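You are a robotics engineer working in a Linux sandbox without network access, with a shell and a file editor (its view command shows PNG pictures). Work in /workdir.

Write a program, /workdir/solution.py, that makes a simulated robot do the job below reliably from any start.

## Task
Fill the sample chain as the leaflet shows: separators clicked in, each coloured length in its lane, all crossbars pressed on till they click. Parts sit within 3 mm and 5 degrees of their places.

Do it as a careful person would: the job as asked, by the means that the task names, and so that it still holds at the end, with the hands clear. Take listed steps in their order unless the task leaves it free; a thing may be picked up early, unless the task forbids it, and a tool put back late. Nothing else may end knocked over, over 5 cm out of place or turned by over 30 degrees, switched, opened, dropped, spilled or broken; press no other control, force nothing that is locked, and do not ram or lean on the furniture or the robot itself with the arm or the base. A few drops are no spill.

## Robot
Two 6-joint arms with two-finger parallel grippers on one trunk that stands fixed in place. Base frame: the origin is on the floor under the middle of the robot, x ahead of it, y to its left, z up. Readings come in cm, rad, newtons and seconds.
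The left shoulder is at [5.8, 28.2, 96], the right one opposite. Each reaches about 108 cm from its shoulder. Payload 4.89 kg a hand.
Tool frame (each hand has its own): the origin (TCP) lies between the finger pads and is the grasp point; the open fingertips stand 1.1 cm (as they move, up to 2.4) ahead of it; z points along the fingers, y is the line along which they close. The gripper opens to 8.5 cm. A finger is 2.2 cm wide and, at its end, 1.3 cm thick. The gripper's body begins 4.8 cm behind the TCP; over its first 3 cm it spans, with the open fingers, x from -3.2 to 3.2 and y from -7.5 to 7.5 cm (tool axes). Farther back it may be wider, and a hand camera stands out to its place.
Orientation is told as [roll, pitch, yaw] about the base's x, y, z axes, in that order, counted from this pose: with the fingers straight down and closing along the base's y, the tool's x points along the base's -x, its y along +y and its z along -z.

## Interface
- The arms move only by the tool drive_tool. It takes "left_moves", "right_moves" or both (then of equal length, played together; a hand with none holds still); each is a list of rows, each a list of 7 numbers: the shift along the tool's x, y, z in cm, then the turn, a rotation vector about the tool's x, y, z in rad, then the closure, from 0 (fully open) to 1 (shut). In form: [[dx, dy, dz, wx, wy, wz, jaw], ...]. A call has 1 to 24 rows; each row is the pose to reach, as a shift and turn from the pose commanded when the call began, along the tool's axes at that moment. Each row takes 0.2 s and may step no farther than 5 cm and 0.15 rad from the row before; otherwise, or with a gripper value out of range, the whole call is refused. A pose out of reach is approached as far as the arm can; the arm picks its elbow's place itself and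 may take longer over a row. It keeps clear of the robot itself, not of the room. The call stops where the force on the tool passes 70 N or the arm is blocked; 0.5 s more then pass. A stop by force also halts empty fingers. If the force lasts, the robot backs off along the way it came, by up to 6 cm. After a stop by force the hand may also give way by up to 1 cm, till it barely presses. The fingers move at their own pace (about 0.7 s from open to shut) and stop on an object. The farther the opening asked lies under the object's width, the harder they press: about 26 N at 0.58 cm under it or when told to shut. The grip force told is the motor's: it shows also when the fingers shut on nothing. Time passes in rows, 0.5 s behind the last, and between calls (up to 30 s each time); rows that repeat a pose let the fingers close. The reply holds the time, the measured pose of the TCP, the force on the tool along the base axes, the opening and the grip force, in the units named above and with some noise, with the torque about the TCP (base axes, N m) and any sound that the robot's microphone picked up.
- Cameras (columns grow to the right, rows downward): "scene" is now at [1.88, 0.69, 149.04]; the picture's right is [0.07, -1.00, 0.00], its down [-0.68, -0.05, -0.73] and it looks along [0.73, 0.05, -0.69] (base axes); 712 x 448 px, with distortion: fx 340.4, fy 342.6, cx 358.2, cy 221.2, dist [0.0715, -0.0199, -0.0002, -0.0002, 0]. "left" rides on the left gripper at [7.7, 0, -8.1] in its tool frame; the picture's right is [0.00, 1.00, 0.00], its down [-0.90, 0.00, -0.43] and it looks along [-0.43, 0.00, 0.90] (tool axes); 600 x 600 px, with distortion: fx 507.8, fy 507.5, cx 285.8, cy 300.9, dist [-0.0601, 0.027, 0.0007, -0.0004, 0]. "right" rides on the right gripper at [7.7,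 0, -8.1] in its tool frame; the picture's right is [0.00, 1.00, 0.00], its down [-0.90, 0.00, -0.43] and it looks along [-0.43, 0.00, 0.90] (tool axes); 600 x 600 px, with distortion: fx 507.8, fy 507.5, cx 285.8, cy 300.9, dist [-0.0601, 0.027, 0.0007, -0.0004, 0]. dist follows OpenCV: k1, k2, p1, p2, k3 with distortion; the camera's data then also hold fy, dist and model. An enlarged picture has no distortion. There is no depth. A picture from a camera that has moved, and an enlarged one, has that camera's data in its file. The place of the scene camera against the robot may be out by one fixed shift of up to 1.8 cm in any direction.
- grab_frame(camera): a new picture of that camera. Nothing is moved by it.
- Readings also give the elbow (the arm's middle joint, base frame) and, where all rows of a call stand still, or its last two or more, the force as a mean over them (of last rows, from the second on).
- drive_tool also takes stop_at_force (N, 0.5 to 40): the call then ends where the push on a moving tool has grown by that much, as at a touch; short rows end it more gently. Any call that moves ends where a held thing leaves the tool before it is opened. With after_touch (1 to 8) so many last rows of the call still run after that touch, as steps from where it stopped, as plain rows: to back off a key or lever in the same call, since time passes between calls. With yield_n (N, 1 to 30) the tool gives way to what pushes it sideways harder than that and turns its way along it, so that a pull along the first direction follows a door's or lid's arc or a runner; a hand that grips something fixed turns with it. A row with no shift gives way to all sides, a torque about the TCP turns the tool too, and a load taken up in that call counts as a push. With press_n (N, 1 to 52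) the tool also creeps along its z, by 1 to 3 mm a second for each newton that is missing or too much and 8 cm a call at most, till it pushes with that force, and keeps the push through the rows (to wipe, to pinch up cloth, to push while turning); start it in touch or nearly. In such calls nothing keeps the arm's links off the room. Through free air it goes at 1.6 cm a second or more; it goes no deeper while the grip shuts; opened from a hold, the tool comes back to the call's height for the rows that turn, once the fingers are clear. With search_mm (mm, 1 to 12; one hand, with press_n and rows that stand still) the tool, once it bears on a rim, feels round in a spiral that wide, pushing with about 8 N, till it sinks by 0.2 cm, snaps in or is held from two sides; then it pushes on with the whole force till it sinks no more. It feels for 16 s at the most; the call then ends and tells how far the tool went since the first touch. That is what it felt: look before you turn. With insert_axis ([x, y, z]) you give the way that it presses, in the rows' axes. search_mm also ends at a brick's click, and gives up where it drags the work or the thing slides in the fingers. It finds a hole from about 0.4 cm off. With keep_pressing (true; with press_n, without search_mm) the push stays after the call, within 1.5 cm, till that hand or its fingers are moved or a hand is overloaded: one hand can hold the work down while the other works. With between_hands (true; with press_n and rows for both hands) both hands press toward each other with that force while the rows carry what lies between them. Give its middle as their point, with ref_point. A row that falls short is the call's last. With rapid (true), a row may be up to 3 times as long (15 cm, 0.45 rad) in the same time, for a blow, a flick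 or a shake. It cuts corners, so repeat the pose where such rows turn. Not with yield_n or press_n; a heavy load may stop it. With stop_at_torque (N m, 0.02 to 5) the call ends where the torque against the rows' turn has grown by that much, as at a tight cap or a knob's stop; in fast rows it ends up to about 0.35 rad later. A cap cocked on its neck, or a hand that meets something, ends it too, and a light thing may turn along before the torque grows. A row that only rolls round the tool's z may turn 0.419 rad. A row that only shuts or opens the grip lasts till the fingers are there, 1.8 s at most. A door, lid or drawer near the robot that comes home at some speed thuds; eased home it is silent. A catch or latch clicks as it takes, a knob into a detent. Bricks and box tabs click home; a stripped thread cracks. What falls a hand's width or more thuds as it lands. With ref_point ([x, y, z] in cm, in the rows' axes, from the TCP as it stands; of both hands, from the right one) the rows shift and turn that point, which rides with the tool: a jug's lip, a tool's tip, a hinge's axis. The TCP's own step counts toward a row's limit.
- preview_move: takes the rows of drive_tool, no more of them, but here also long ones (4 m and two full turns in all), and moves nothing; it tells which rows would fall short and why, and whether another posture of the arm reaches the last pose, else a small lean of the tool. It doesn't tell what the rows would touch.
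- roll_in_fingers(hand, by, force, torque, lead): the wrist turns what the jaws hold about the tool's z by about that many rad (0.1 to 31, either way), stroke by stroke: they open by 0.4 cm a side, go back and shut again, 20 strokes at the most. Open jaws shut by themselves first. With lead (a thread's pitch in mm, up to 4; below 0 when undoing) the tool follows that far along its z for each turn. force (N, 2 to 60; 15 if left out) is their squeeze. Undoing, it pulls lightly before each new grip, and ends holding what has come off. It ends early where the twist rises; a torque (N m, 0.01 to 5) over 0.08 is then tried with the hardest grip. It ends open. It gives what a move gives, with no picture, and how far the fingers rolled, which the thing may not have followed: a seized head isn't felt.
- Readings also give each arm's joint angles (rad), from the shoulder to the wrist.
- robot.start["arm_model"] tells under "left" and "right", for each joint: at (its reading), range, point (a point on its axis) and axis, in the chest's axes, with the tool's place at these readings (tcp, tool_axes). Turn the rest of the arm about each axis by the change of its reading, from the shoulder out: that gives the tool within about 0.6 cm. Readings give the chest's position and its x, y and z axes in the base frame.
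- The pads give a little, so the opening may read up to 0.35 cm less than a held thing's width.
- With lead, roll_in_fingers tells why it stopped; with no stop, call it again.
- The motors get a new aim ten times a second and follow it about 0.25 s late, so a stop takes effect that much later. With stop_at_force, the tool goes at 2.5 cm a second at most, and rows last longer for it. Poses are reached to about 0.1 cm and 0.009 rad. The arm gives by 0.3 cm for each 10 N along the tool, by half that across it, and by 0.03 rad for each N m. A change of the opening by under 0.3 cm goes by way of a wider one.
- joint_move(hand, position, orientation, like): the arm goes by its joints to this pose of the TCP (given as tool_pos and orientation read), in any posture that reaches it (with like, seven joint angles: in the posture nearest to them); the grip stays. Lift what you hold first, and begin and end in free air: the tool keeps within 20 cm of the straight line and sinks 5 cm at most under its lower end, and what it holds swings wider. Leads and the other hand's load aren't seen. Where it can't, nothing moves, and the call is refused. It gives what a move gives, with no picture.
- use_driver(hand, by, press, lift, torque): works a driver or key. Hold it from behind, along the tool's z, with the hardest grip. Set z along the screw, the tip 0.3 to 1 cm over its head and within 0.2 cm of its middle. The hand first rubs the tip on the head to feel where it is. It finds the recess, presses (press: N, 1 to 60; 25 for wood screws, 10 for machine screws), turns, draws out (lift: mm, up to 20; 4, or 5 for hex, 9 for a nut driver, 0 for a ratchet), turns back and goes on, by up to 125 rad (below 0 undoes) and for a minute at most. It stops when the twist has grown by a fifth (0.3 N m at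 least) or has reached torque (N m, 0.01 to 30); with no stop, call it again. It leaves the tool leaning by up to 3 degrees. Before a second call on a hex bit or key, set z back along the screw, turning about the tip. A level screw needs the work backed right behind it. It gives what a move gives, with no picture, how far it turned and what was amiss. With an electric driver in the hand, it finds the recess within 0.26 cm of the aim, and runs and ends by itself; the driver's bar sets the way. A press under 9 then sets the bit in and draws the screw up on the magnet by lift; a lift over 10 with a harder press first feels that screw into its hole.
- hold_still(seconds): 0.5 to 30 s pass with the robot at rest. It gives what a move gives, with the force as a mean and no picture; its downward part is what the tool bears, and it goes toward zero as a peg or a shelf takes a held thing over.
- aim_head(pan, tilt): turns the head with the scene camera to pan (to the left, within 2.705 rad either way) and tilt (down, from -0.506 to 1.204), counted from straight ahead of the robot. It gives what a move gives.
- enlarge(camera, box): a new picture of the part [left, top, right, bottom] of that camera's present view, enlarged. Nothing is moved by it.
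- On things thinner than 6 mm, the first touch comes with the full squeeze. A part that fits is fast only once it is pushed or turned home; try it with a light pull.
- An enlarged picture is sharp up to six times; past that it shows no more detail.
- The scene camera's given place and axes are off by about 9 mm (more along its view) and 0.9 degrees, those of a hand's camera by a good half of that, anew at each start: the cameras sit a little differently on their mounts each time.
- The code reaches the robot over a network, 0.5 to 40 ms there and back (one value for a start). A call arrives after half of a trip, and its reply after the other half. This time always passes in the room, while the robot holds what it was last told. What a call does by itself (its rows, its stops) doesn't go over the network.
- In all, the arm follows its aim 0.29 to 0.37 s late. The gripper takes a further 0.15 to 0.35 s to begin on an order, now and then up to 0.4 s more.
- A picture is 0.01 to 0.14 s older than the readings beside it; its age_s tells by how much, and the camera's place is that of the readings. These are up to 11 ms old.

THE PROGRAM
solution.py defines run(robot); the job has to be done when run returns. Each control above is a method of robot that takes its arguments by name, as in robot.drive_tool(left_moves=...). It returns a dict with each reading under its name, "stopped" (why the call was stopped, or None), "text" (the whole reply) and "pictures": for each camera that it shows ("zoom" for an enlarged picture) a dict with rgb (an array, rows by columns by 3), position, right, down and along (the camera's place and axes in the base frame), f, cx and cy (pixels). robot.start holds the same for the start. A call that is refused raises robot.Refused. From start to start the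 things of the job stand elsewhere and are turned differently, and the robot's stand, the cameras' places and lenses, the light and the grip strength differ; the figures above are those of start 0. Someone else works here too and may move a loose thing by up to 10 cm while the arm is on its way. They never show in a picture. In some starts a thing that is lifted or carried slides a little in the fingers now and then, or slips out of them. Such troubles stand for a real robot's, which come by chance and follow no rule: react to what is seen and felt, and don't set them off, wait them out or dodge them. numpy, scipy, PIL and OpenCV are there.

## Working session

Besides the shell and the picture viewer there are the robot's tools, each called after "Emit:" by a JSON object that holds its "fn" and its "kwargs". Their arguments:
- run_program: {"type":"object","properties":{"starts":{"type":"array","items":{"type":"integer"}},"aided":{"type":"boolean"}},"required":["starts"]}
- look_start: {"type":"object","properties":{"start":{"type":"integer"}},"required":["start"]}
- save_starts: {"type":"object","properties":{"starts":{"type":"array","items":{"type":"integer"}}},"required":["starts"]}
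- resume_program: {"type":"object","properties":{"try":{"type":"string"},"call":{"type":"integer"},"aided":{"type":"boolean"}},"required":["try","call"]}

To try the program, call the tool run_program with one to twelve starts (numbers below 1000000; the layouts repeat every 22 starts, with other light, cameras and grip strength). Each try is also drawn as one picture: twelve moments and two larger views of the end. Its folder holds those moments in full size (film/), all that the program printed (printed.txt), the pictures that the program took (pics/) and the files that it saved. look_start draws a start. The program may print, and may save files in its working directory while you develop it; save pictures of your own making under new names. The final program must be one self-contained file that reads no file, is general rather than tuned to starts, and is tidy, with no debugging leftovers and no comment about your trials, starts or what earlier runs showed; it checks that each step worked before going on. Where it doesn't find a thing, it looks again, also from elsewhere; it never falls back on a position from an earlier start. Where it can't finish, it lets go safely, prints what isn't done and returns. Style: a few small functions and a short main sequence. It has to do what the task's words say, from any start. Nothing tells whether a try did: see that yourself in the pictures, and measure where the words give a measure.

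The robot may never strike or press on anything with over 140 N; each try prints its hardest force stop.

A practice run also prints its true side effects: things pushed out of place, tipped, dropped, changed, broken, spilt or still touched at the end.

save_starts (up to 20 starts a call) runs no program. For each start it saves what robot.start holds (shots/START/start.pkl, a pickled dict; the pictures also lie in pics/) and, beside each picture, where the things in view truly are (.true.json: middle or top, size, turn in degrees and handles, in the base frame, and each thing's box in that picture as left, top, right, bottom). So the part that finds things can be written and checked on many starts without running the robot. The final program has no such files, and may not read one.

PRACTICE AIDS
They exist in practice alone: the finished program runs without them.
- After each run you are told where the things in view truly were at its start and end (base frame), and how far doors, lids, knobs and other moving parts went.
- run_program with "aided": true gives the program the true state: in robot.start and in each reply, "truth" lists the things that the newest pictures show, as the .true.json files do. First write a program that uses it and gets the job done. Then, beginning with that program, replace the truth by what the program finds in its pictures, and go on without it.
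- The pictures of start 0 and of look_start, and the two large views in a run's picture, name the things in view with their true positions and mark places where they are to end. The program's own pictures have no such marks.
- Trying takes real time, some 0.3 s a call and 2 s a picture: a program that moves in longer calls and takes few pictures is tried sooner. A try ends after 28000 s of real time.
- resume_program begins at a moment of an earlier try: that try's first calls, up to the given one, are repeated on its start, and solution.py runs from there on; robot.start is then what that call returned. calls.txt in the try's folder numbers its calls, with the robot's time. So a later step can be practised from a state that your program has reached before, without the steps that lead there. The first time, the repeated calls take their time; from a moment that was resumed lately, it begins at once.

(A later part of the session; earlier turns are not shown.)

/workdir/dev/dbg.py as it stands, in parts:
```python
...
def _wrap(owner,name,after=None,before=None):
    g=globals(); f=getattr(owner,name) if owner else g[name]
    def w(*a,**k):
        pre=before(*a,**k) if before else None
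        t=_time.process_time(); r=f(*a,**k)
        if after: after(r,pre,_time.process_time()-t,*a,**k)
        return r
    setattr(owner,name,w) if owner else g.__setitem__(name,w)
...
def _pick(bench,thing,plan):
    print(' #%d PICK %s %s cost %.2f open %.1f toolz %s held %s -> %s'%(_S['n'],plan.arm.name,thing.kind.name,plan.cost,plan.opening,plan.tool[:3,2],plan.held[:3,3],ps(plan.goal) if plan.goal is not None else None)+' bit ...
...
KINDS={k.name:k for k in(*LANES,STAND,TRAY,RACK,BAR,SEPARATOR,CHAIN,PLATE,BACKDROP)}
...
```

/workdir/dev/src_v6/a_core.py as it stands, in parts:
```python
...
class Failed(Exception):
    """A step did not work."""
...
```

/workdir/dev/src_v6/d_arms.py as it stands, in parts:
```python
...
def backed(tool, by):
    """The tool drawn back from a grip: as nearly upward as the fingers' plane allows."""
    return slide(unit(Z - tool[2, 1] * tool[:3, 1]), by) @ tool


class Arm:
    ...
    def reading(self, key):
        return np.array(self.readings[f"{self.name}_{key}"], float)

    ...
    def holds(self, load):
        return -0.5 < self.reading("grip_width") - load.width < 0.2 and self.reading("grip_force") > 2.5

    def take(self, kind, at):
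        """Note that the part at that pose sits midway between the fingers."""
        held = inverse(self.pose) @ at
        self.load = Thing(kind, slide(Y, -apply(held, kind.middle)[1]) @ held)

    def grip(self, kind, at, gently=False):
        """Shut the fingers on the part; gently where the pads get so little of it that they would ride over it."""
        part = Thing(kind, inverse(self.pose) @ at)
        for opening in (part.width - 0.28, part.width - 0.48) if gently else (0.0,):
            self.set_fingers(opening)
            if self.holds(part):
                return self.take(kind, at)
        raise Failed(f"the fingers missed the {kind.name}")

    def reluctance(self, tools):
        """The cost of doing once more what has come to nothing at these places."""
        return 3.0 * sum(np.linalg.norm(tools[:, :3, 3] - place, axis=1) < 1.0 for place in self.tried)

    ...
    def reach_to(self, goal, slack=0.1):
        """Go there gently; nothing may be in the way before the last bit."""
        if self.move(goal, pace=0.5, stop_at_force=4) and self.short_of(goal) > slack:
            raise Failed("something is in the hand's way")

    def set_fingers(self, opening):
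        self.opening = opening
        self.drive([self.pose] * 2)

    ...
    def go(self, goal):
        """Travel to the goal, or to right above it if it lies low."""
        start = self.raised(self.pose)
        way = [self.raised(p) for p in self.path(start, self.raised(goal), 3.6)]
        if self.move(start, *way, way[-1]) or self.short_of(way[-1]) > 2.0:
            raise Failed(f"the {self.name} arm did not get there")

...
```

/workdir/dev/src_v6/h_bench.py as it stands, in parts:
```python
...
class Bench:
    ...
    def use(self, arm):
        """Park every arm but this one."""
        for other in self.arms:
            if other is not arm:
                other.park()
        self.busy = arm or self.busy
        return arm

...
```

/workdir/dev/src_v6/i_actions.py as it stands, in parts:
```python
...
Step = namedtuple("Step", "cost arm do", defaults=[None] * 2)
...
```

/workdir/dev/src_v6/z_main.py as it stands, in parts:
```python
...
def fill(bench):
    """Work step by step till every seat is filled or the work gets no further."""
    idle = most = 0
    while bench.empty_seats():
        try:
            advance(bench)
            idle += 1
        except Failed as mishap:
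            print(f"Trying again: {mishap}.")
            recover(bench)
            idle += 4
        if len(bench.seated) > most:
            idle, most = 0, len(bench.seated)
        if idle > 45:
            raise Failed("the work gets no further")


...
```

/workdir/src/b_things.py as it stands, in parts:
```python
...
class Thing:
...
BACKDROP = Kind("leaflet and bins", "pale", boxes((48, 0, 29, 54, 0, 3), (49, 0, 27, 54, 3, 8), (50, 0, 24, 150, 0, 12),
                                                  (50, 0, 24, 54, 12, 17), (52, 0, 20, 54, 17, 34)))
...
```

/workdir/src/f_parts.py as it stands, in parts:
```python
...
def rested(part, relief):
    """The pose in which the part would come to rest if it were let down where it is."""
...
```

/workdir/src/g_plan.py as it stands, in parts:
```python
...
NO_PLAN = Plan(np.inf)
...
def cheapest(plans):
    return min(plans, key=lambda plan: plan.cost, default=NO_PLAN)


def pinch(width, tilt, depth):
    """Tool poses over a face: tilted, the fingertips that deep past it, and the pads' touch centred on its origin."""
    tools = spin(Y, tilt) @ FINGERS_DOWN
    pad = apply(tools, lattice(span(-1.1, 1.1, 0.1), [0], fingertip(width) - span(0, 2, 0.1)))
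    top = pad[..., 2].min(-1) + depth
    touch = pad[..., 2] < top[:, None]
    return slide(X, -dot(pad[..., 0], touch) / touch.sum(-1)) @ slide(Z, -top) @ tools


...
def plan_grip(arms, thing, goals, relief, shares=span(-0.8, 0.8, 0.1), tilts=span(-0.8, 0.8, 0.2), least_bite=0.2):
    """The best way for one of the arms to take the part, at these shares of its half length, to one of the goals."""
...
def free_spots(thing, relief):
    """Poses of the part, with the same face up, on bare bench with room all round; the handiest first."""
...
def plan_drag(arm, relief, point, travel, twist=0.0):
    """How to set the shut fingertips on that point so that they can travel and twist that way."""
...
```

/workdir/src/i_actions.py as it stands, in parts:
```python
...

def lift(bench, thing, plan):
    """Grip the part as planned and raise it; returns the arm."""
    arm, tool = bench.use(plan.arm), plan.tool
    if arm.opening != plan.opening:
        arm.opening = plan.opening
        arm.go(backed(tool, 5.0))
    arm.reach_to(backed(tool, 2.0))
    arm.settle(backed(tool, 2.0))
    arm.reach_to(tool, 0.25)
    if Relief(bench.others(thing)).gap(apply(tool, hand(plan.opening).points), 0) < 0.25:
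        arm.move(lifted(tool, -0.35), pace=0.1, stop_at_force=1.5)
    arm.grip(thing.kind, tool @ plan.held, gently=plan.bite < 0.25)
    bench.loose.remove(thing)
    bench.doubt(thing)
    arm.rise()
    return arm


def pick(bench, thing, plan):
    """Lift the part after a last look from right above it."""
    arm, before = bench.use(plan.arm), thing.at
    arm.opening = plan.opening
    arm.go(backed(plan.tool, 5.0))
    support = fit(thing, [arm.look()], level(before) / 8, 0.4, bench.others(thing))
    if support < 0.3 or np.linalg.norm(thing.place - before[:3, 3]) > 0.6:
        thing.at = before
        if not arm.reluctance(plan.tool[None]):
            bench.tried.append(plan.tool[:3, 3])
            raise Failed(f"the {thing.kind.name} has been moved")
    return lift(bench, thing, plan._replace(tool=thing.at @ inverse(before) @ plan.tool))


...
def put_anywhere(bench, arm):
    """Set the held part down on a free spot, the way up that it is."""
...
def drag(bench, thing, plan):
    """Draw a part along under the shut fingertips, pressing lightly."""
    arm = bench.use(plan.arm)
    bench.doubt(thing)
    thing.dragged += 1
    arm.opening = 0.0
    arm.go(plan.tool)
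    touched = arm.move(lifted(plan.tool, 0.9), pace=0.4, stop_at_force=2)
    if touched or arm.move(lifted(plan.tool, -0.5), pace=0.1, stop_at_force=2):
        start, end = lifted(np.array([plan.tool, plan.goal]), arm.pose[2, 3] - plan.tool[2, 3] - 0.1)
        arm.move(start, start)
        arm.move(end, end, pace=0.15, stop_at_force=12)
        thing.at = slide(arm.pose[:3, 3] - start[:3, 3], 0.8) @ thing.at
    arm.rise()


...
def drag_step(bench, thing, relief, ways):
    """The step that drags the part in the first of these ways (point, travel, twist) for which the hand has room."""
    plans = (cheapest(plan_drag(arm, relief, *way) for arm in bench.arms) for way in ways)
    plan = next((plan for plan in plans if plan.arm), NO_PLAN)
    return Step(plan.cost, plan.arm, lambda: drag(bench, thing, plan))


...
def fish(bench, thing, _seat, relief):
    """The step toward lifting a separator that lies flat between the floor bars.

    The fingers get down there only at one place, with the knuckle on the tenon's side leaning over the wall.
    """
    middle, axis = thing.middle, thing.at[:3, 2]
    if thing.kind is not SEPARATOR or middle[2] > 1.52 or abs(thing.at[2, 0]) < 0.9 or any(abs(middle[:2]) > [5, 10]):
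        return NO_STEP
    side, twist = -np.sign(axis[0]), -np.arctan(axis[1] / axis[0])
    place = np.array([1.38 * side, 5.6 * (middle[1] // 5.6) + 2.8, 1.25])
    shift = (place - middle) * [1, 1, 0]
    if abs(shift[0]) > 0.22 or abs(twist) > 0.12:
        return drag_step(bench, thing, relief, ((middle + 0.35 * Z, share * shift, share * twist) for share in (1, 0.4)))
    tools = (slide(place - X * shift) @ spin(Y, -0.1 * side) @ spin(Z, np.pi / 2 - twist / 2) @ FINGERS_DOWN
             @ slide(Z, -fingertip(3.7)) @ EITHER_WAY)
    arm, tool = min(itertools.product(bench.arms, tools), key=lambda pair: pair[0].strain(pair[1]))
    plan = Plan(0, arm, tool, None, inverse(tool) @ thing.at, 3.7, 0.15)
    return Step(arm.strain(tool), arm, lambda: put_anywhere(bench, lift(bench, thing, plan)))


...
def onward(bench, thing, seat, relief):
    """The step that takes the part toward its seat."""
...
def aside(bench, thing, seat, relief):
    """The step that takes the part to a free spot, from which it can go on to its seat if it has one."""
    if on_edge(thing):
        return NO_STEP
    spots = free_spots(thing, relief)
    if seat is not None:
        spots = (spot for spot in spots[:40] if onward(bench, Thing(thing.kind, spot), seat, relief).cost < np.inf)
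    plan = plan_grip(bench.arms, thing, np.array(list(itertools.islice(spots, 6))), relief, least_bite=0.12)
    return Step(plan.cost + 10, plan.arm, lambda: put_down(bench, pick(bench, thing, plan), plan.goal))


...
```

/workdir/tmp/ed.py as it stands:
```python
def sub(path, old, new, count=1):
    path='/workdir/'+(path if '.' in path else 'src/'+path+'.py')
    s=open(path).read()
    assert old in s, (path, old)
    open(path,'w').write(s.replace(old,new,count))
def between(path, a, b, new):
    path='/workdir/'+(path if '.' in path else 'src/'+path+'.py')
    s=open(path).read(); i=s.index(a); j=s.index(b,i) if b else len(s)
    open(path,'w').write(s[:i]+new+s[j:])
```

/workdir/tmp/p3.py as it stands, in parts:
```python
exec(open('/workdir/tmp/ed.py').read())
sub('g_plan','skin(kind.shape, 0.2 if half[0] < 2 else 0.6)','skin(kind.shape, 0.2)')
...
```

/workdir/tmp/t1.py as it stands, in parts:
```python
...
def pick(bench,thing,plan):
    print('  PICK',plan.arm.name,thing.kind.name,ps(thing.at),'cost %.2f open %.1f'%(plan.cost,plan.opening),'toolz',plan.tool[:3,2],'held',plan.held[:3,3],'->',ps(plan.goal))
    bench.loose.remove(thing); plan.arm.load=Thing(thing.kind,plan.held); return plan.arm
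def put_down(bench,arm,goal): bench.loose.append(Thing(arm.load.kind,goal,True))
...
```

```bash
cd /workdir; cat dev/dbg.py; cat tmp/t1.py; echo ------; cat tmp/t2.py; echo -----; cat dev/e17.py; echo ----; cat tmp/ed.py
```

```text
# ======================================================= dev only
import pickle, builtins, time as _time, traceback, resource, os
cv2.setNumThreads(1)
np.set_printoptions(precision=2, suppress=True, linewidth=200)
_log=open('log.txt','w'); _T0=_time.time(); _S={'n':0,'rec':[],'robot':None,'bench':None}
def print(*a): builtins.print(*a,file=_log,flush=True)
def ps(at):
    return '(%.2f %.2f %.2f | yaw %.0f xz %.2f yz %.2f zz %.2f)'%(*at[:3,3],np.degrees(np.arctan2(at[1,0],at[0,0])),at[2,0],at[2,1],at[2,2])
class _Robot:
    def __init__(s,r): s.r=r; s.start=r.start; s.Refused=r.Refused; s.truth=None
    def __getattr__(s,k):
        def call(**kw):
            _S['n']+=1; out=getattr(s.r,k)(**kw); s.last=out
            if out.get('truth'): s.truth=out['truth']
            return out
        return call
def _truth(thing,eye):
    T=_S['robot'].truth
    if not T: return ''
    key={'rack':'cable rest','tray':'crossbar stand','stand':'separator stand'}.get(thing.kind.name,thing.kind.name.split()[0])
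    c=[t for t in T if (t['name']==key or (thing.kind.round and key in t['name']))]
    if not c: return ' T:none'
    mid=apply(thing.at,np.array([thing.kind.shape[:,0].min(0),thing.kind.shape[:,1].max(0)]).mean(0))
    P=[apply(inverse(eye.chain),t['centre'])*[1,1,0]+Z*(t['centre'][2]-74) for t in c]
    k=int(np.argmin([np.linalg.norm(p-mid) for p in P]))
    return ' T:err %s yaw %s tilt %s'%(mid-P[k],c[k]['yaw'],c[k]['tilt'])
def _vrec(v): return dict(n=v.n,name=v.eye.name,chain=v.eye.chain,mount=v.eye.mount,tint=v.tint,own=[(o.at,o.kind.shape[1,0,1]*2) for o in v.own])
def _trec(ts): return [(t.kind.name,t.at.copy()) for t in ts]
def _wrap(owner,name,after=None,before=None):
    g=globals(); f=getattr(owner,name) if owner else g[name]
    def w(*a,**k):
        pre=before(*a,**k) if before else None
        t=_time.process_time(); r=f(*a,**k)
        if after: after(r,pre,_time.process_time()-t,*a,**k)
        return r
    setattr(owner,name,w) if owner else g.__setitem__(name,w)
def _pic(v,pre,dt,eye,*a,**k): v.n=_S['n']; v.tint=eye.tint.copy()
_wrap(Eye,'picture',_pic)
def _drv(r,pre,dt,arm,poses,**o):
    st=arm.readings
    if r or st['heard'] or 'press_n' in o or _S.get('trace'):
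        print('   #%d t%.0f %s'%(_S['n'],st['time'],arm.name[0]),{k:v for k,v in o.items() if k!='insert_axis'},'at',arm.pose[:3,3],'load',(arm.pose@arm.load.at)[:3,3] if arm.load else None,'F',arm.reading('wrist_force'),'w',arm.reading('grip_width'),st['heard'],(r or '')[:110])
_wrap(Arm,'drive',_drv)
def _grip(arm,kind,at,gently=False,_f=Arm.grip):
    try: _f(arm,kind,at,gently)
    finally: print('   #%d grip%s w %.2f f %.0f tool %s held %s'%(_S['n'],' gently'*int(gently),arm.reading('grip_width'),arm.reading('grip_force'),arm.pose[:3,3],(inverse(arm.pose)@at)[:3,3]))
Arm.grip=_grip
def _meas(r,pre,dt,thing,views,others):
    print(' #%d measure %s %s sup %.2f %s moved %.2f %.1fs'%(_S['n'],views[0].eye.name[0],thing.kind.name,r[0],ps(r[1]),np.linalg.norm(r[1][:3,3]-thing.place),dt)+_truth(Thing(thing.kind,r[1]),views[0].eye))
    _S['rec'].append(dict(what='measure',n=_S['n'],thing=_trec([thing])[0],views=[_vrec(v) for v in views],others=_trec(others),result=r,truth=_S['robot'].truth))
_wrap(None,'measure',_meas)
import sys as _sys
def _fit(r,pre,dt,thing,views,freedom,reach=1.0,others=()):
    who=_sys._getframe(2).f_code.co_name
    if who in('pick','gauge','check_sockets'):
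        print('  #%d %s fit %s sup %.2f step %s'%(_S['n'],who,thing.kind.name,r,step_of(inverse(pre)@thing.at))+_truth(thing,views[0].eye))
        _S['rec'].append(dict(what=who,n=_S['n'],thing=(thing.kind.name,pre),views=[_vrec(v) for v in views],others=_trec(others),result=(r,thing.at.copy()),truth=_S['robot'].truth))
_wrap(None,'fit',_fit,lambda thing,*a,**k:thing.at.copy())
def _pick(bench,thing,plan):
    print(' #%d PICK %s %s cost %.2f open %.1f toolz %s held %s -> %s'%(_S['n'],plan.arm.name,thing.kind.name,plan.cost,plan.opening,plan.tool[:3,2],plan.held[:3,3],ps(plan.goal) if plan.goal is not None else None)+' bite %.2f'%plan.bite,'from',ps(thing.at),'tooly',plan.tool[:3,1])
_wrap(None,'pick',None,_pick)
_wrap(None,'drag',None,lambda bench,thing,plan:print(' #%d DRAG %s %s at %s by %s'%(_S['n'],plan.arm.name,thing.kind.name,ps(plan.tool),plan.goal[:3,3]-plan.tool[:3,3])))
for _n in('hand_over','put_down','put_anywhere','let_go'): _wrap(None,_n,None,lambda *a,_n=_n:print(' #%d %s'%(_S['n'],_n)))
def _state(bench):
    return dict(n=_S['n'],cal={e.name:(e.chain,e.mount,e.tint) for e in [bench.head]+[a.eye for a in bench.arms]},told=bench.head_told,loose=_trec(bench.loose),seated=_trec(bench.seated),opening=[a.opening for a in bench.arms])
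def _adv(bench):
    kind,seat=bench.empty_seats()[0]
    print('#%d t%.0f real %.0f cpu %.0f rss %.0f ADVANCE %s %s seated %d'%(_S['n'],bench.arms[0].readings['time'],_time.time()-_T0,_time.process_time(),resource.getrusage(0).ru_maxrss/1e3,kind.name,seat[:3,3],len(bench.seated)))
    _S['fails']=sum(l.startswith('Trying') for l in open('log.txt'))
    if _S['fails']>_S.get('maxfail',6): raise RuntimeError('too many failures (dev)')
    if resource.getrusage(0).ru_maxrss>420e3: raise RuntimeError('memory (dev)')
    if _time.time()-_T0>_S.get('maxreal',3000): raise RuntimeError('real time (dev)')
    _S['rec'].append(dict(what='state',**_state(bench))); _save()
_wrap(None,'advance',None,_adv)
_wrap(None,'calibrate',lambda r,p,dt,arm:print('#%d calibrated'%_S['n'],arm.name,ps(arm.eye.chain),step_of(arm.eye.mount),arm.eye.tint,'%.1fs'%dt))
def _find(bench,kind,places,_f=Bench.find):
    print('#%d find %s x%d'%(_S['n'],kind.name,bench.missing(kind)))
    def gen():
        for s,at in places:
            print('  candidate %.2f %s'%(s,ps(at))); yield s,at
    _f(bench,kind,gen())
Bench.find=_find
def _loc(kind,views,height,known=(),area=None):
    if area is None: _S['rec'].append(dict(what='find',n=_S['n'],kind=kind.name,views=[_vrec(v) for v in views],others=_trec(known)))
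_wrap(None,'locate',None,_loc)
_wrap(None,'changes',None,lambda view,place,before,moved:_S['rec'].append(dict(what='changes',n=_S['n'],place=place,views=[_vrec(view)],others=_trec(moved),known=_trec(_S['bench'].others()),truth=_S['robot'].truth)))
_wrap(None,'ground_plan',None,lambda view,place:_S['rec'].append(dict(what='detail',n=_S['n'],place=place,views=[_vrec(view)])))
_wrap(Bench,'__init__',lambda r,p,dt,b,robot:_S.update(bench=b))
def _save(): pickle.dump(_S['rec'],open('rec.pkl','wb'))
KINDS={k.name:k for k in(*LANES,STAND,TRAY,RACK,BAR,SEPARATOR,CHAIN,PLATE,BACKDROP)}
_run=run
def run(robot):
    r=_S['robot']=_Robot(robot)
    try: globals().get('experiment',_run)(r)
    except Exception: print(traceback.format_exc()); builtins.print(traceback.format_exc()[-600:])
    finally:
        _save(); b=_S['bench']; print('END #%d real %.0f cpu %.0f rss %.0f'%(_S['n'],_time.time()-_T0,_time.process_time(),resource.getrusage(0).ru_maxrss/1e3))
        if b: pickle.dump(_state(b),open('end.pkl','wb'))
        builtins.print('seated',len(b.seated) if b else None,'calls',_S['n'],'retries',[l.strip()[14:] for l in open('log.txt') if l.startswith('Trying') and 'forced' not in l][:6])
exec(open('/workdir/dev/fake.py').read())
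import resource
def state_bench(run,k):
    st=[r for r in pickle.load(open(f'/workdir/runs/{run}/rec.pkl','rb')) if r['what']=='state'][k]
    b=fake(st['cal']['left'][0]); b.loose,b.seated=([Thing(KINDS[n],at,True) for n,at in st[k]] for k in('loose','seated'))
    for t in b.seated: t.at=min((s for k,s in SEATS if k is t.kind),key=lambda s:abs(s-t.at).sum())
    return b
LOG=[]
def pick(bench,thing,plan):
    print('  PICK',plan.arm.name,thing.kind.name,ps(thing.at),'cost %.2f open %.1f'%(plan.cost,plan.opening),'toolz',plan.tool[:3,2],'held',plan.held[:3,3],'->',ps(plan.goal))
    bench.loose.remove(thing); plan.arm.load=Thing(thing.kind,plan.held); return plan.arm
def put_down(bench,arm,goal): bench.loose.append(Thing(arm.load.kind,goal,True))
def click_in(bench,arm,seat): bench.seated.append(Thing(arm.load.kind,seat))
def lay(bench,arm,goal): bench.loose.append(Thing(arm.load.kind,LANES[arm.load.kind].copy(),True))
def hand_over(bench,arm,offer): return arm
def drag(bench,thing,plan):
    print('  DRAG',plan.arm.name,thing.kind.name,ps(thing.at),'tool',ps(plan.tool),'by',plan.goal[:3,3]-plan.tool[:3,3]); bench.tried.append(plan.tool[:3,3])
    if thing.kind is BAR and on_edge(thing): thing.at=levelled(thing.at)@slide(Z,-.6)@spin(X,np.pi)
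    thing.at=slide(plan.goal[:3,3]-plan.tool[:3,3])@thing.at; thing.at=rested(thing,Relief(bench.others(thing)))
def play(b,n=40):
    for k in range(n):
        if not b.empty_seats(): print('DONE'); return
        t=time.time()
        try: advance(b)
        except Failed as e: print('FAILED',e); return
        if time.time()-t>2: print('     %.1fs'%(time.time()-t))
if __name__=='__main__':
  for run in sys.argv[1:]:
    print('==',run); t=time.time(); play(state_bench(run,0)); print('total %.0fs rss %.0f'%(time.time()-t,resource.getrusage(0).ru_maxrss/1e3))
------
__name__='x'; exec(open('/workdir/tmp/t1.py').read()); cv2.setNumThreads(1)
OUT=[]
def things(l): return [Thing(KINDS[n],at) for n,at in l]
def pick(bench,thing,plan):
    OUT.append('pick(%.1f b%.2f w%.1f)'%(plan.cost,plan.bite,plan.opening)); bench.loose.remove(thing); plan.arm.load=Thing(thing.kind,plan.held); plan.arm.fakepose=plan.tool; return plan.arm
def put_down(bench,arm,goal): OUT.append('up' if goal[2,2]>.9 else 'down'); bench.loose.append(Thing(arm.load.kind,goal,True))
def put_anywhere(bench,arm):
    relief=Relief(bench.others()); _,goal=placing(arm,arm.load,free_spots(Thing(SEPARATOR,arm.fakepose@arm.load.at),relief)[:60],relief); OUT.append('FISHED'); put_down(bench,arm,goal)
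def drag(bench,thing,plan):
    OUT.append('drag(%.1f %.1f)'%tuple((plan.goal[:3,3]-plan.tool[:3,3])[:2])); bench.tried.append(plan.tool[:3,3])
    thing.at=plan.goal@inverse(plan.tool)@thing.at; thing.at=rested(thing,Relief(bench.others(thing)))
def trial(chain,others,at,seated=None):
    b=fake(chain); O=[t for t in things(others) if t.kind not in(CHAIN,PLATE,BACKDROP)]
    O=[t for t in O if not(t.kind is SEPARATOR and (in_chain(t) or t.at[2,2]<.99)) and not (t.kind is not SEPARATOR and t.kind.depths and in_chain(t))]
    th=Thing(SEPARATOR,at,True); b.loose=[th]; b.seated=[Thing(t.kind,t.at) for t in O]+[Thing(SEPARATOR,s) for s in SLOTS[:seated or 0]]; n=len(b.seated); OUT.clear(); t=time.time()
    for k in range(7):
        try: advance(b)
        except Failed as e: OUT.append('FAILED'); break
        if len(b.seated)>n: OUT.append('ok'); break
    else: OUT.append('LOOP')
    return 'mid %s xz %.2f yz %.2f zz %.2f  '%(apply(at,SEPARATOR.middle).round(1),*at[2,:3])+' '.join(OUT)+' %.0fs'%(time.time()-t)
F=[pickle.load(open(f,'rb')) for f in sorted(glob.glob('/workdir/tmp/fallen_*.pkl'))]
if sys.argv[2]=='real':
    for name,n,chain,others,at in F[int(sys.argv[1])::2]: print(name[9:],n,trial(chain,others,at),flush=True)
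-----

# ---- experiment: a forced drop on the way to every slot; the program recovers by itself
RNG=np.random.default_rng(); DROPPED=set(); _click=click_in; _S['maxfail']=22
def click_in(bench,arm,seat):
    if arm.load.kind is SEPARATOR and id(seat) not in DROPPED:
        DROPPED.add(id(seat)); _,goal=placing(arm,arm.load,seat@EITHER_WAY,Relief(bench.others()),-0.2)
        if goal is not None:
            tool=goal@inverse(arm.load.at); start=arm.raised(arm.pose); way=[start]+[arm.raised(p) for p in arm.path(start,arm.raised(tool),3.6)]; n=len(way); way+=way[-1:]*3
            j=int(RNG.integers(max(0,n-7) if RNG.random()<.6 else 0,n)); back=inverse(arm.pose); arm.load=None; arm.opening=3.0
            arm.readings.update(arm.robot.drive_tool(**{arm.name+'_moves':[[*step_of(back@p).tolist(),1.0 if i<j else 0.65] for i,p in enumerate(way[:j+3][:24])]}))
            raise Failed('forced drop row %d of %d at %s'%(j,n,arm.pose[:3,3]))
    return _click(bench,arm,seat)
SEATS[:]=SEATS[:6]+SEATS[6:]
_empty=Bench.empty_seats
Bench.empty_seats=lambda self:[s for s in _empty(self) if s[0] is SEPARATOR]
----
def sub(path, old, new, count=1):
    path='/workdir/'+(path if '.' in path else 'src/'+path+'.py')
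    s=open(path).read()
    assert old in s, (path, old)
    open(path,'w').write(s.replace(old,new,count))
def between(path, a, b, new):
    path='/workdir/'+(path if '.' in path else 'src/'+path+'.py')
    s=open(path).read(); i=s.index(a); j=s.index(b,i) if b else len(s)
    open(path,'w').write(s[:i]+new+s[j:])
```

```bash
cd /workdir; cat > tmp/p4.py <<'EOF'
exec(open('/workdir/tmp/ed.py').read())
between('i_actions','def lift(bench','    arm.reach_to(backed(tool, 2.0))','''def hover(bench, plan):
    """Bring the open fingers over the grip; returns the arm."""
    arm = bench.use(plan.arm)
    arm.opening = plan.opening
    arm.go(backed(plan.tool, 5.0))
    return arm


def lift(bench, arm, thing, plan):
    """Grip the part as planned and raise it; returns the arm."""
    tool = plan.tool
''')
sub('i_actions','''    arm, before = bench.use(plan.arm), thing.at
    arm.opening = plan.opening
    arm.go(backed(plan.tool, 5.0))
''','''    arm, before = hover(bench, plan), thing.at
''')
sub('i_actions','return lift(bench, thing, plan._replace','return lift(bench, arm, thing, plan._replace')
sub('i_actions','put_anywhere(bench, lift(bench, thing, plan))','put_anywhere(bench, lift(bench, hover(bench, plan), thing, plan))')
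sub('i_actions','''    thing.dragged += 1
''','''    thing.dragged += 1
    if not thing.kind.round:
        bench.tried.append(plan.tool[:3, 3])
''')
sub('i_actions','''    plans = (cheapest(plan_drag(arm, relief, *way) for arm in bench.arms) for way in ways)
    plan = next((plan for plan in plans if plan.arm), NO_PLAN)
''','''    plan = first(cheapest(plan_drag(arm, relief, *way) for arm in bench.arms) for way in ways)
''')
sub('g_plan','''def pinch(''','''def first(plans):
    return next((plan for plan in plans if plan.arm), NO_PLAN)


def pinch(''')
between('i_actions','''    spots = free_spots(thing, relief)
''','''    return Step(plan.cost + 10''','''    spots = free_spots(thing, relief)[:32]
    if seat is not None:
        lying = (Thing(thing.kind, rested(Thing(thing.kind, spot), relief)) for spot in spots)
        costs = np.array([onward(bench, part, seat, relief).cost for part in lying])
        spots = spots[np.argsort(costs)[:np.isfinite(costs).sum()]]
    plan = first(plan_grip(bench.arms, thing, spots[k:k + 6], relief, least_bite=0.12) for k in (0, 6, 12))
''')
sub('i_actions','Step(plan.cost + 10,','Step(plan.cost,')
between('d_arms','''        for opening in (part.width - 0.28''','''    def reluctance''','''        self.set_fingers(part.width - 0.28 if gently else 0.0)
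        if gently and self.reading("grip_force") < 5.5:
            self.set_fingers(part.width - 0.48)
        if not self.holds(part):
            raise Failed(f"the fingers missed the {kind.name}")
        self.take(kind, at)

''')
sub('z_main','idle > 45','idle > 90')
sub('dev/dbg.py',"_wrap(None,'pick',None,_pick)","_wrap(None,'lift',None,lambda bench,arm,thing,plan:_pick(bench,thing,plan))")
sub('tmp/t1.py',"def put_down(","def hover(bench,plan): return plan.arm\ndef lift(bench,arm,thing,plan): return pick(bench,thing,plan)\ndef put_down(")
sub('tmp/t1.py',"for n,at in st[k]]","for n,at in st[k] if KINDS[n] is not BACKDROP]")
EOF
python3 tmp/p4.py; grep -n "first" src/*.py | grep -v '"""' ; cat dev/fake.py; ls runs | tail -30
```

```text
src/b_things.py:52:        for box, a, first, second in itertools.product(self.shape[:self.body], range(3), (-1, 1), (-1, 1)):
src/b_things.py:55:                found.append((box.mean(0) + half * (share * along + first * b + second * c), along, first * b, second * c))
src/c_pictures.py:160:        points, tangents, first, second = kind.edges
src/c_pictures.py:161:        outward, faces = first + second, sum(dot(face, camera - points) > 0 for face in (first, second))
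src/g_plan.py:18:def first(plans):
src/h_bench.py:14:        self.tried, self.at_first, self.surveyed = [], [], []
src/h_bench.py:107:        self.at_first = [Thing(thing.kind, thing.at) for thing in self.loose]
src/h_bench.py:119:                both = self.at_first + self.loose + self.seated
src/i_actions.py:170:    plan = first(cheapest(plan_drag(arm, relief, *way) for arm in bench.arms) for way in ways)
src/i_actions.py:242:    plan = first(plan_grip(bench.arms, thing, spots[k:k + 6], relief, least_bite=0.12) for k in (0, 6, 12))
import pickle,glob,sys,types,time
exec(compile(''.join(open(f).read() for f in sorted(glob.glob('/workdir/src/*.py'))),'src','exec'))
np.set_printoptions(precision=2, suppress=True, linewidth=190)
def ps(at):
    return '(%.1f %.1f %.1f | yaw %.0f xz %.2f yz %.2f zz %.2f)'%(*at[:3,3],np.degrees(np.arctan2(at[1,0],at[0,0])),at[2,0],at[2,1],at[2,2])
KINDS={k.name:k for k in(*LANES,STAND,TRAY,RACK,BAR,SEPARATOR,CHAIN,PLATE,BACKDROP)}
def fake(chain):
    st=pickle.load(open('/workdir/shots/0/start.pkl','rb'))
    b=Bench(types.SimpleNamespace(start=st))
    for a in b.arms: a.eye.chain=chain
    return b
def from_truth(run):
    log,cal=pickle.load(open(f'/workdir/runs/{run}/views.pkl','rb'))
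    b=fake(cal['left'][0]); T=next(d for tag,d,cam in log if tag=='truth')
    for t in T:
        c=apply(inverse(cal['left'][0]),t['centre']); c[2]=t['centre'][2]-74; y=np.radians(t['yaw']); n=t['name']
        k={'crossbar':BAR,'separator':SEPARATOR,'separator stand':STAND,'crossbar stand':TRAY,'cable rest':RACK}.get(n) or next((k for k in LANES if k.colour in n and 'sample' in n),None)
        if k is None: continue
        at=slide(c)@spin(Z,y+(0 if k.round or k is RACK else np.pi/2))
        if k is BAR and t['tilt']>40: at=at@spin(X,np.radians(t['tilt']))
        mid=np.array([k.shape[:,0].min(0),k.shape[:,1].max(0)]).mean(0)
        b.loose.append(Thing(k,at@slide(-mid)))
    return b
019_start38
020_start1
020_start12
020_start13
020_start15
020_start16
020_start4
020_start7
020_start8
021_start1
021_start12
021_start13
021_start14
021_start15
021_start16
021_start3
021_start6
021_start7
021_start8
022_start20
022_start21
022_start44
022_start46
022_start47
022_start48
022_start49
022_start50
022_start51
022_start53
022_start54
```

```bash
cd /workdir; sed -i 's/def first(plans)/def first_of(plans)/; s/plan = first(/plan = first_of(/' src/g_plan.py src/i_actions.py; (OMP_NUM_THREADS=1 timeout 550 python3 tmp/t1.py 022_start46 022_start48 022_start51 022_start47 > tmp/o1.txt 2>&1 &) ; OMP_NUM_THREADS=1 timeout 550 python3 tmp/t2.py 0 real 2>&1 | cut -c1-200; grep -v PICK tmp/o1.txt | cut -c1-200
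```

```text
23 426 mid [-1.1 -7.9  1.3] xz -1.00 yz 0.01 zz -0.06  drag(2.5 -0.5) pick(0.0 b0.15 w3.7) FISHED down pick(5.5 b0.39 w3.6) up pick(0.0 b1.60 w3.6) ok 2s
23 558 mid [ 5.5 27.8  0.3] xz -1.00 yz 0.02 zz -0.02  pick(1.7 b0.42 w4.6) down pick(5.5 b0.39 w3.6) up pick(0.0 b1.60 w3.6) ok 17s
25 342 mid [-2.6 -8.9  2.5] xz -0.00 yz 0.96 zz -0.26  pick(0.9 b0.90 w4.6) down pick(4.5 b0.87 w2.1) up pick(0.1 b1.60 w3.6) ok 22s
25 512 mid [-3.1  7.8  1.7] xz -0.96 yz 0.04 zz -0.28  pick(2.6 b0.32 w3.1) down pick(5.5 b0.39 w3.6) up pick(0.1 b1.60 w3.6) ok 16s
26 489 mid [-3.5 -1.1  1.8] xz -1.00 yz 0.00 zz -0.03  pick(2.0 b0.32 w4.6) down pick(5.5 b0.39 w3.6) up pick(0.0 b1.60 w3.6) ok 19s
26 505 mid [0.8 1.6 2.4] xz 0.01 yz 0.93 zz -0.37  pick(0.8 b1.39 w2.1) down pick(4.5 b0.87 w2.1) up pick(0.1 b1.60 w3.6) ok 28s
26 883 mid [-5.6 26.8  1.2] xz 0.00 yz 0.97 zz 0.25  pick(3.5 b0.87 w2.1) up pick(0.1 b1.60 w3.6) ok 1s
29 334 mid [2.6 1.7 2.6] xz 0.00 yz 0.91 zz 0.41  pick(4.2 b0.80 w1.6) up pick(0.0 b1.60 w3.6) ok 1s
29 584 mid [-1.2  0.6  3.2] xz -0.00 yz 0.00 zz 1.00  pick(0.0 b1.60 w3.6) ok 0s
30 385 mid [0.7 1.6 1.7] xz -0.95 yz 0.02 zz -0.31  pick(3.3 b0.17 w3.6) down pick(5.5 b0.39 w3.6) up pick(0.1 b1.60 w3.6) ok 22s
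30 558 mid [ 7.9 34.3  0.7] xz -0.96 yz -0.00 zz -0.29  pick(1.5 b0.53 w3.6) down pick(5.4 b0.39 w3.6) up pick(0.0 b1.60 w3.6) ok 16s
30 736 mid [-0.9  5.6  2.5] xz -0.00 yz 1.00 zz -0.04  pick(0.4 b1.22 w4.6) down pick(4.3 b1.20 w2.1) up pick(0.0 b1.60 w3.6) ok 19s
34 406 mid [-1.4 22.9  0.9] xz -0.00 yz 1.00 zz -0.04  pick(7.3 b0.57 w1.2) up pick(0.0 b1.60 w3.6) ok 3s
35 380 mid [ 0.5 -0.2  2.5] xz 0.01 yz 1.00 zz -0.05  pick(0.4 b1.22 w4.6) down pick(5.6 b0.35 w2.1) up pick(0.0 b1.60 w3.6) ok 18s
35 487 mid [ 1.2 24.5  1.2] xz -0.00 yz 0.97 zz 0.26  pick(3.5 b0.87 w2.1) up pick(0.1 b1.60 w3.6) ok 1s
36 339 mid [11.2 17.5  0.3] xz -1.00 yz -0.01 zz -0.05  drag(-1.8 3.1) pick(1.7 b0.53 w3.6) down pick(5.7 b0.37 w3.6) up pick(0.1 b1.60 w3.6) ok 46s
36 392 mid [2.6 0.4 3.2] xz 0.01 yz -0.00 zz 1.00  pick(0.0 b1.60 w3.6) ok 0s
36 483 mid [ 5.4 23.8  0.6] xz -0.93 yz 0.37 zz -0.06  pick(2.3 b0.37 w4.6) down pick(5.5 b0.39 w3.6) up pick(0.0 b1.60 w3.6) ok 15s
37 411 mid [-0.9  9.   1.6] xz -0.98 yz -0.04 zz 0.22  drag(1.4 2.4) pick(1.6 b0.42 w4.6) down pick(5.5 b0.39 w3.6) up pick(0.0 b1.60 w3.6) ok 54s
37 468 mid [-2.2 -3.   1.4] xz -1.00 yz -0.01 zz 0.09  drag(0.9 0.2) pick(0.0 b0.15 w3.7) FISHED down pick(5.8 b0.41 w3.6) up pick(0.0 b1.60 w3.6) ok 1s
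38 364 mid [-2.4  6.5  2.5] xz 0.00 yz 1.00 zz -0.01  pick(7.4 b0.30 w2.1) up pick(0.1 b1.60 w3.6) ok 2s
38 481 mid [ 1.3 -8.4  1.3] xz -1.00 yz -0.00 zz -0.04  drag(-2.6 0.0) pick(0.0 b0.15 w3.7) FISHED down pick(5.5 b0.39 w3.6) up pick(0.0 b1.60 w3.6) ok 1s
38 701 mid [0.7 7.6 2.3] xz 0.01 yz 0.95 zz 0.31  pick(4.7 b0.47 w2.1) up pick(0.0 b1.60 w3.6) ok 1s
```

```bash
cd /workdir; sleep 5; cat tmp/o1.txt | cut -c1-170 | grep -v "PICK.*separator" | head -70; ps aux | grep t1.py | head -3
```

```text
== 022_start46
  PICK left orange length (-1.4 -5.0 2.4 | yaw 93 xz -0.00 yz 0.00 zz 1.00) cost 0.95 open 3.0 toolz [-0.18 -0.21 -0.96] held [-1.36 -0.    2.35] -> (15.0 38.0 0.8 | yaw 
  PICK left grey length (19.0 6.2 2.1 | yaw 89 xz -0.00 yz 0.00 zz 1.00) cost 1.13 open 2.3 toolz [ 0.2  -0.   -0.98] held [ 0.   -0.    1.87] -> (1.3 0.0 3.0 | yaw 90 xz
     7.2s
  PICK left blue length (22.6 6.2 2.0 | yaw 89 xz -0.00 yz 0.00 zz 1.00) cost 1.66 open 2.6 toolz [ 0.2  -0.01 -0.98] held [-1.   -0.    1.87] -> (-1.3 0.0 3.8 | yaw 90 x
     6.9s
  PICK left green length (11.8 6.3 2.0 | yaw 89 xz 0.00 yz 0.00 zz 1.00) cost 2.30 open 2.6 toolz [ 0.  0. -1.] held [ 0.   -0.    1.87] -> (3.9 0.0 5.9 | yaw 90 xz 0.00 
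     6.7s
  PICK left orange length (15.0 38.0 0.8 | yaw 180 xz 0.00 yz 0.00 zz 1.00) cost 2.38 open 3.0 toolz [ 0.  0. -1.] held [0.   0.   1.87] -> (-3.9 0.0 5.8 | yaw 90 xz 0.00
  PICK right crossbar (15.1 -27.6 2.1 | yaw 71 xz -0.18 yz -0.00 zz 0.98) cost 0.45 open 3.4 toolz [ 0.01  0.02 -1.  ] held [1.52 0.   1.4 ] -> (0.0 -5.6 5.0 | yaw 0 xz 0
  PICK right crossbar (2.6 -34.2 2.4 | yaw 80 xz -0.00 yz -0.00 zz 1.00) cost 0.54 open 3.4 toolz [-0.03 -0.2  -0.98] held [-0.93 -0.    1.9 ] -> (0.0 5.6 5.0 | yaw 180 x
  PICK right crossbar (15.1 -42.5 -0.0 | yaw 45 xz -0.00 yz -0.00 zz -1.00) cost 5.57 open 3.4 toolz [ 0.4   0.4  -0.83] held [-1.83  0.    4.53] -> (-2.0 0.0 14.0 | yaw 
  DRAG left crossbar (-9.9 -20.3 1.2 | yaw 86 xz -0.00 yz -0.92 zz 0.38) tool (-9.3 -20.3 4.4 | yaw 150 xz 0.00 yz 0.00 zz -1.00) by [ 2.2  -0.14  0.  ]
  PICK right crossbar (-7.6 -20.4 1.0 | yaw 86 xz 0.14 yz 0.18 zz -0.97) cost 6.11 open 3.4 toolz [ 0.03  0.68 -0.74] held [2.16 0.   4.27] -> (-2.0 0.0 14.0 | yaw 0 xz 1
FAILED no crossbar could be found or reached
total 32s rss 153
== 022_start48
  PICK left crossbar (-6.0 -18.6 1.8 | yaw 17 xz 0.11 yz 0.00 zz 0.99) cost 0.63 open 3.4 toolz [-0.09 -0.03 -1.  ] held [-2.99  0.    1.1 ] -> (1.0 22.0 1.3 | yaw 0 xz 0
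  PICK left blue length (21.9 2.6 2.1 | yaw 91 xz -0.00 yz 0.00 zz 1.00) cost 1.17 open 2.6 toolz [ 0.39  0.01 -0.92] held [ 0.   -0.    1.87] -> (-1.3 0.0 2.9 | yaw 90 x
     8.2s
  PICK left green length (11.1 2.5 2.1 | yaw 91 xz 0.00 yz 0.00 zz 1.00) cost 2.67 open 2.1 toolz [-0.  0. -1.] held [ 0.   -0.    1.87] -> (3.9 0.0 5.9 | yaw 90 xz 0.00 
     8.1s
  PICK left orange length (14.7 2.5 2.3 | yaw 91 xz 0.00 yz 0.00 zz 1.00) cost 2.32 open 3.0 toolz [ 0.2   0.01 -0.98] held [0.   0.   1.87] -> (-3.9 0.0 5.8 | yaw 90 xz 
     4.6s
  DRAG right grey length (27.3 -5.4 0.7 | yaw 89 xz 0.00 yz -0.00 zz 1.00) tool (27.0 -5.8 3.9 | yaw -150 xz -0.64 yz 0.00 zz -0.76) by [-3.12 -1.8   0.  ]
     14.4s
  DRAG right grey length (24.2 -7.2 0.7 | yaw 89 xz 0.00 yz 0.00 zz 1.00) tool (24.1 -7.2 3.9 | yaw 180 xz -0.64 yz 0.00 zz -0.76) by [ 0.  -3.6  0. ]
     13.8s
  DRAG right grey length (24.2 -10.8 0.7 | yaw 89 xz 0.00 yz 0.00 zz 1.00) tool (24.4 -11.0 4.0 | yaw -150 xz -0.34 yz 0.00 zz -0.94) by [ 0.  -3.6  0. ]
     13.8s
  DRAG right grey length (24.2 -14.4 0.7 | yaw 89 xz 0.00 yz 0.00 zz 1.00) tool (22.9 -15.2 3.5 | yaw 120 xz 0.00 yz 0.20 zz -0.98) by [ 0.  -3.6  0. ]
     15.2s
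  DRAG right grey length (24.2 -18.0 0.7 | yaw 89 xz 0.00 yz 0.00 zz 1.00) tool (22.9 -18.8 3.5 | yaw 120 xz 0.00 yz 0.20 zz -0.98) by [ 0. -2.  0.]
     13.6s
  DRAG right grey length (24.2 -20.0 0.7 | yaw 89 xz 0.00 yz 0.00 zz 1.00) tool (22.9 -20.8 3.5 | yaw 120 xz 0.00 yz 0.20 zz -0.98) by [0.  3.6 0. ]
     13.8s
  DRAG right grey length (24.2 -16.4 0.7 | yaw 89 xz 0.00 yz 0.00 zz 1.00) tool (22.9 -17.2 3.5 | yaw 120 xz 0.00 yz 0.20 zz -0.98) by [ 0.  -3.6  0. ]
     14.1s
  DRAG right grey length (24.2 -20.0 0.7 | yaw 89 xz 0.00 yz 0.00 zz 1.00) tool (24.4 -19.9 4.0 | yaw -150 xz -0.34 yz 0.00 zz -0.94) by [0.  3.6 0. ]
     14.0s
  DRAG right grey length (24.2 -16.4 0.7 | yaw 89 xz 0.00 yz 0.00 zz 1.00) tool (24.4 -16.3 4.0 | yaw -150 xz -0.34 yz 0.00 zz -0.94) by [ 0.  -3.6  0. ]
     14.4s
  DRAG right grey length (24.2 -20.0 0.7 | yaw 89 xz 0.00 yz 0.00 zz 1.00) tool (22.4 -19.7 3.5 | yaw -90 xz 0.00 yz -0.20 zz -0.98) by [0.  3.6 0. ]
     13.4s
  DRAG right grey length (24.2 -16.4 0.7 | yaw 89 xz 0.00 yz 0.00 zz 1.00) tool (22.4 -16.1 3.5 | yaw -90 xz 0.00 yz -0.20 zz -0.98) by [ 0.  -3.6  0. ]
     14.1s
  DRAG right grey length (24.2 -20.0 0.7 | yaw 89 xz 0.00 yz 0.00 zz 1.00) tool (23.8 -21.6 3.5 | yaw 150 xz 0.00 yz 0.20 zz -0.98) by [0.  3.6 0. ]
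     13.9s
  DRAG right grey length (24.2 -16.4 0.7 | yaw 89 xz 0.00 yz 0.00 zz 1.00) tool (22.9 -17.2 3.5 | yaw 120 xz 0.00 yz 0.20 zz -0.98) by [ 0.  -3.6  0. ]
     13.9s
  DRAG right grey length (24.2 -20.0 0.7 | yaw 89 xz 0.00 yz 0.00 zz 1.00) tool (22.9 -20.8 3.5 | yaw 120 xz 0.00 yz 0.20 zz -0.98) by [0.  3.6 0. ]
     14.3s
  DRAG right grey length (24.2 -16.4 0.7 | yaw 89 xz 0.00 yz 0.00 zz 1.00) tool (24.4 -16.3 4.0 | yaw -150 xz -0.34 yz 0.00 zz -0.94) by [ 0.  -3.6  0. ]
     14.4s
  DRAG right grey length (24.2 -20.0 0.7 | yaw 89 xz 0.00 yz 0.00 zz 1.00) tool (24.4 -19.9 4.0 | yaw -150 xz -0.34 yz 0.00 zz -0.94) by [0.  3.6 0. ]
     12.9s
  DRAG right grey length (24.2 -16.4 0.7 | yaw 89 xz 0.00 yz 0.00 zz 1.00) tool (22.4 -16.1 3.5 | yaw -90 xz 0.00 yz -0.20 zz -0.98) by [ 0.  -3.6  0. ]
     14.6s
  DRAG right grey length (24.2 -20.0 0.7 | yaw 89 xz 0.00 yz 0.00 zz 1.00) tool (22.4 -19.7 3.5 | yaw -90 xz 0.00 yz -0.20 zz -0.98) by [0.  3.6 0. ]
     12.0s
  DRAG right grey length (24.2 -16.4 0.7 | yaw 89 xz 0.00 yz 0.00 zz 1.00) tool (23.9 -17.3 3.9 | yaw -120 xz -0.64 yz 0.00 zz -0.76) by [ 0.  -3.6  0. ]
     14.1s
  DRAG right grey length (24.2 -20.0 0.7 | yaw 89 xz 0.00 yz 0.00 zz 1.00) tool (23.8 -21.6 3.5 | yaw 150 xz 0.00 yz 0.20 zz -0.98)
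agent     4853  0.0  0.0   7696  3244 ?        S    23:14   0:00 timeout 550 python3 tmp/t1.py 022_start46 022_start48 022_start51 022_start47
agent     4882  0.0  0.0   4320  2648 ?        S    23:21   0:00 grep t1.py
```

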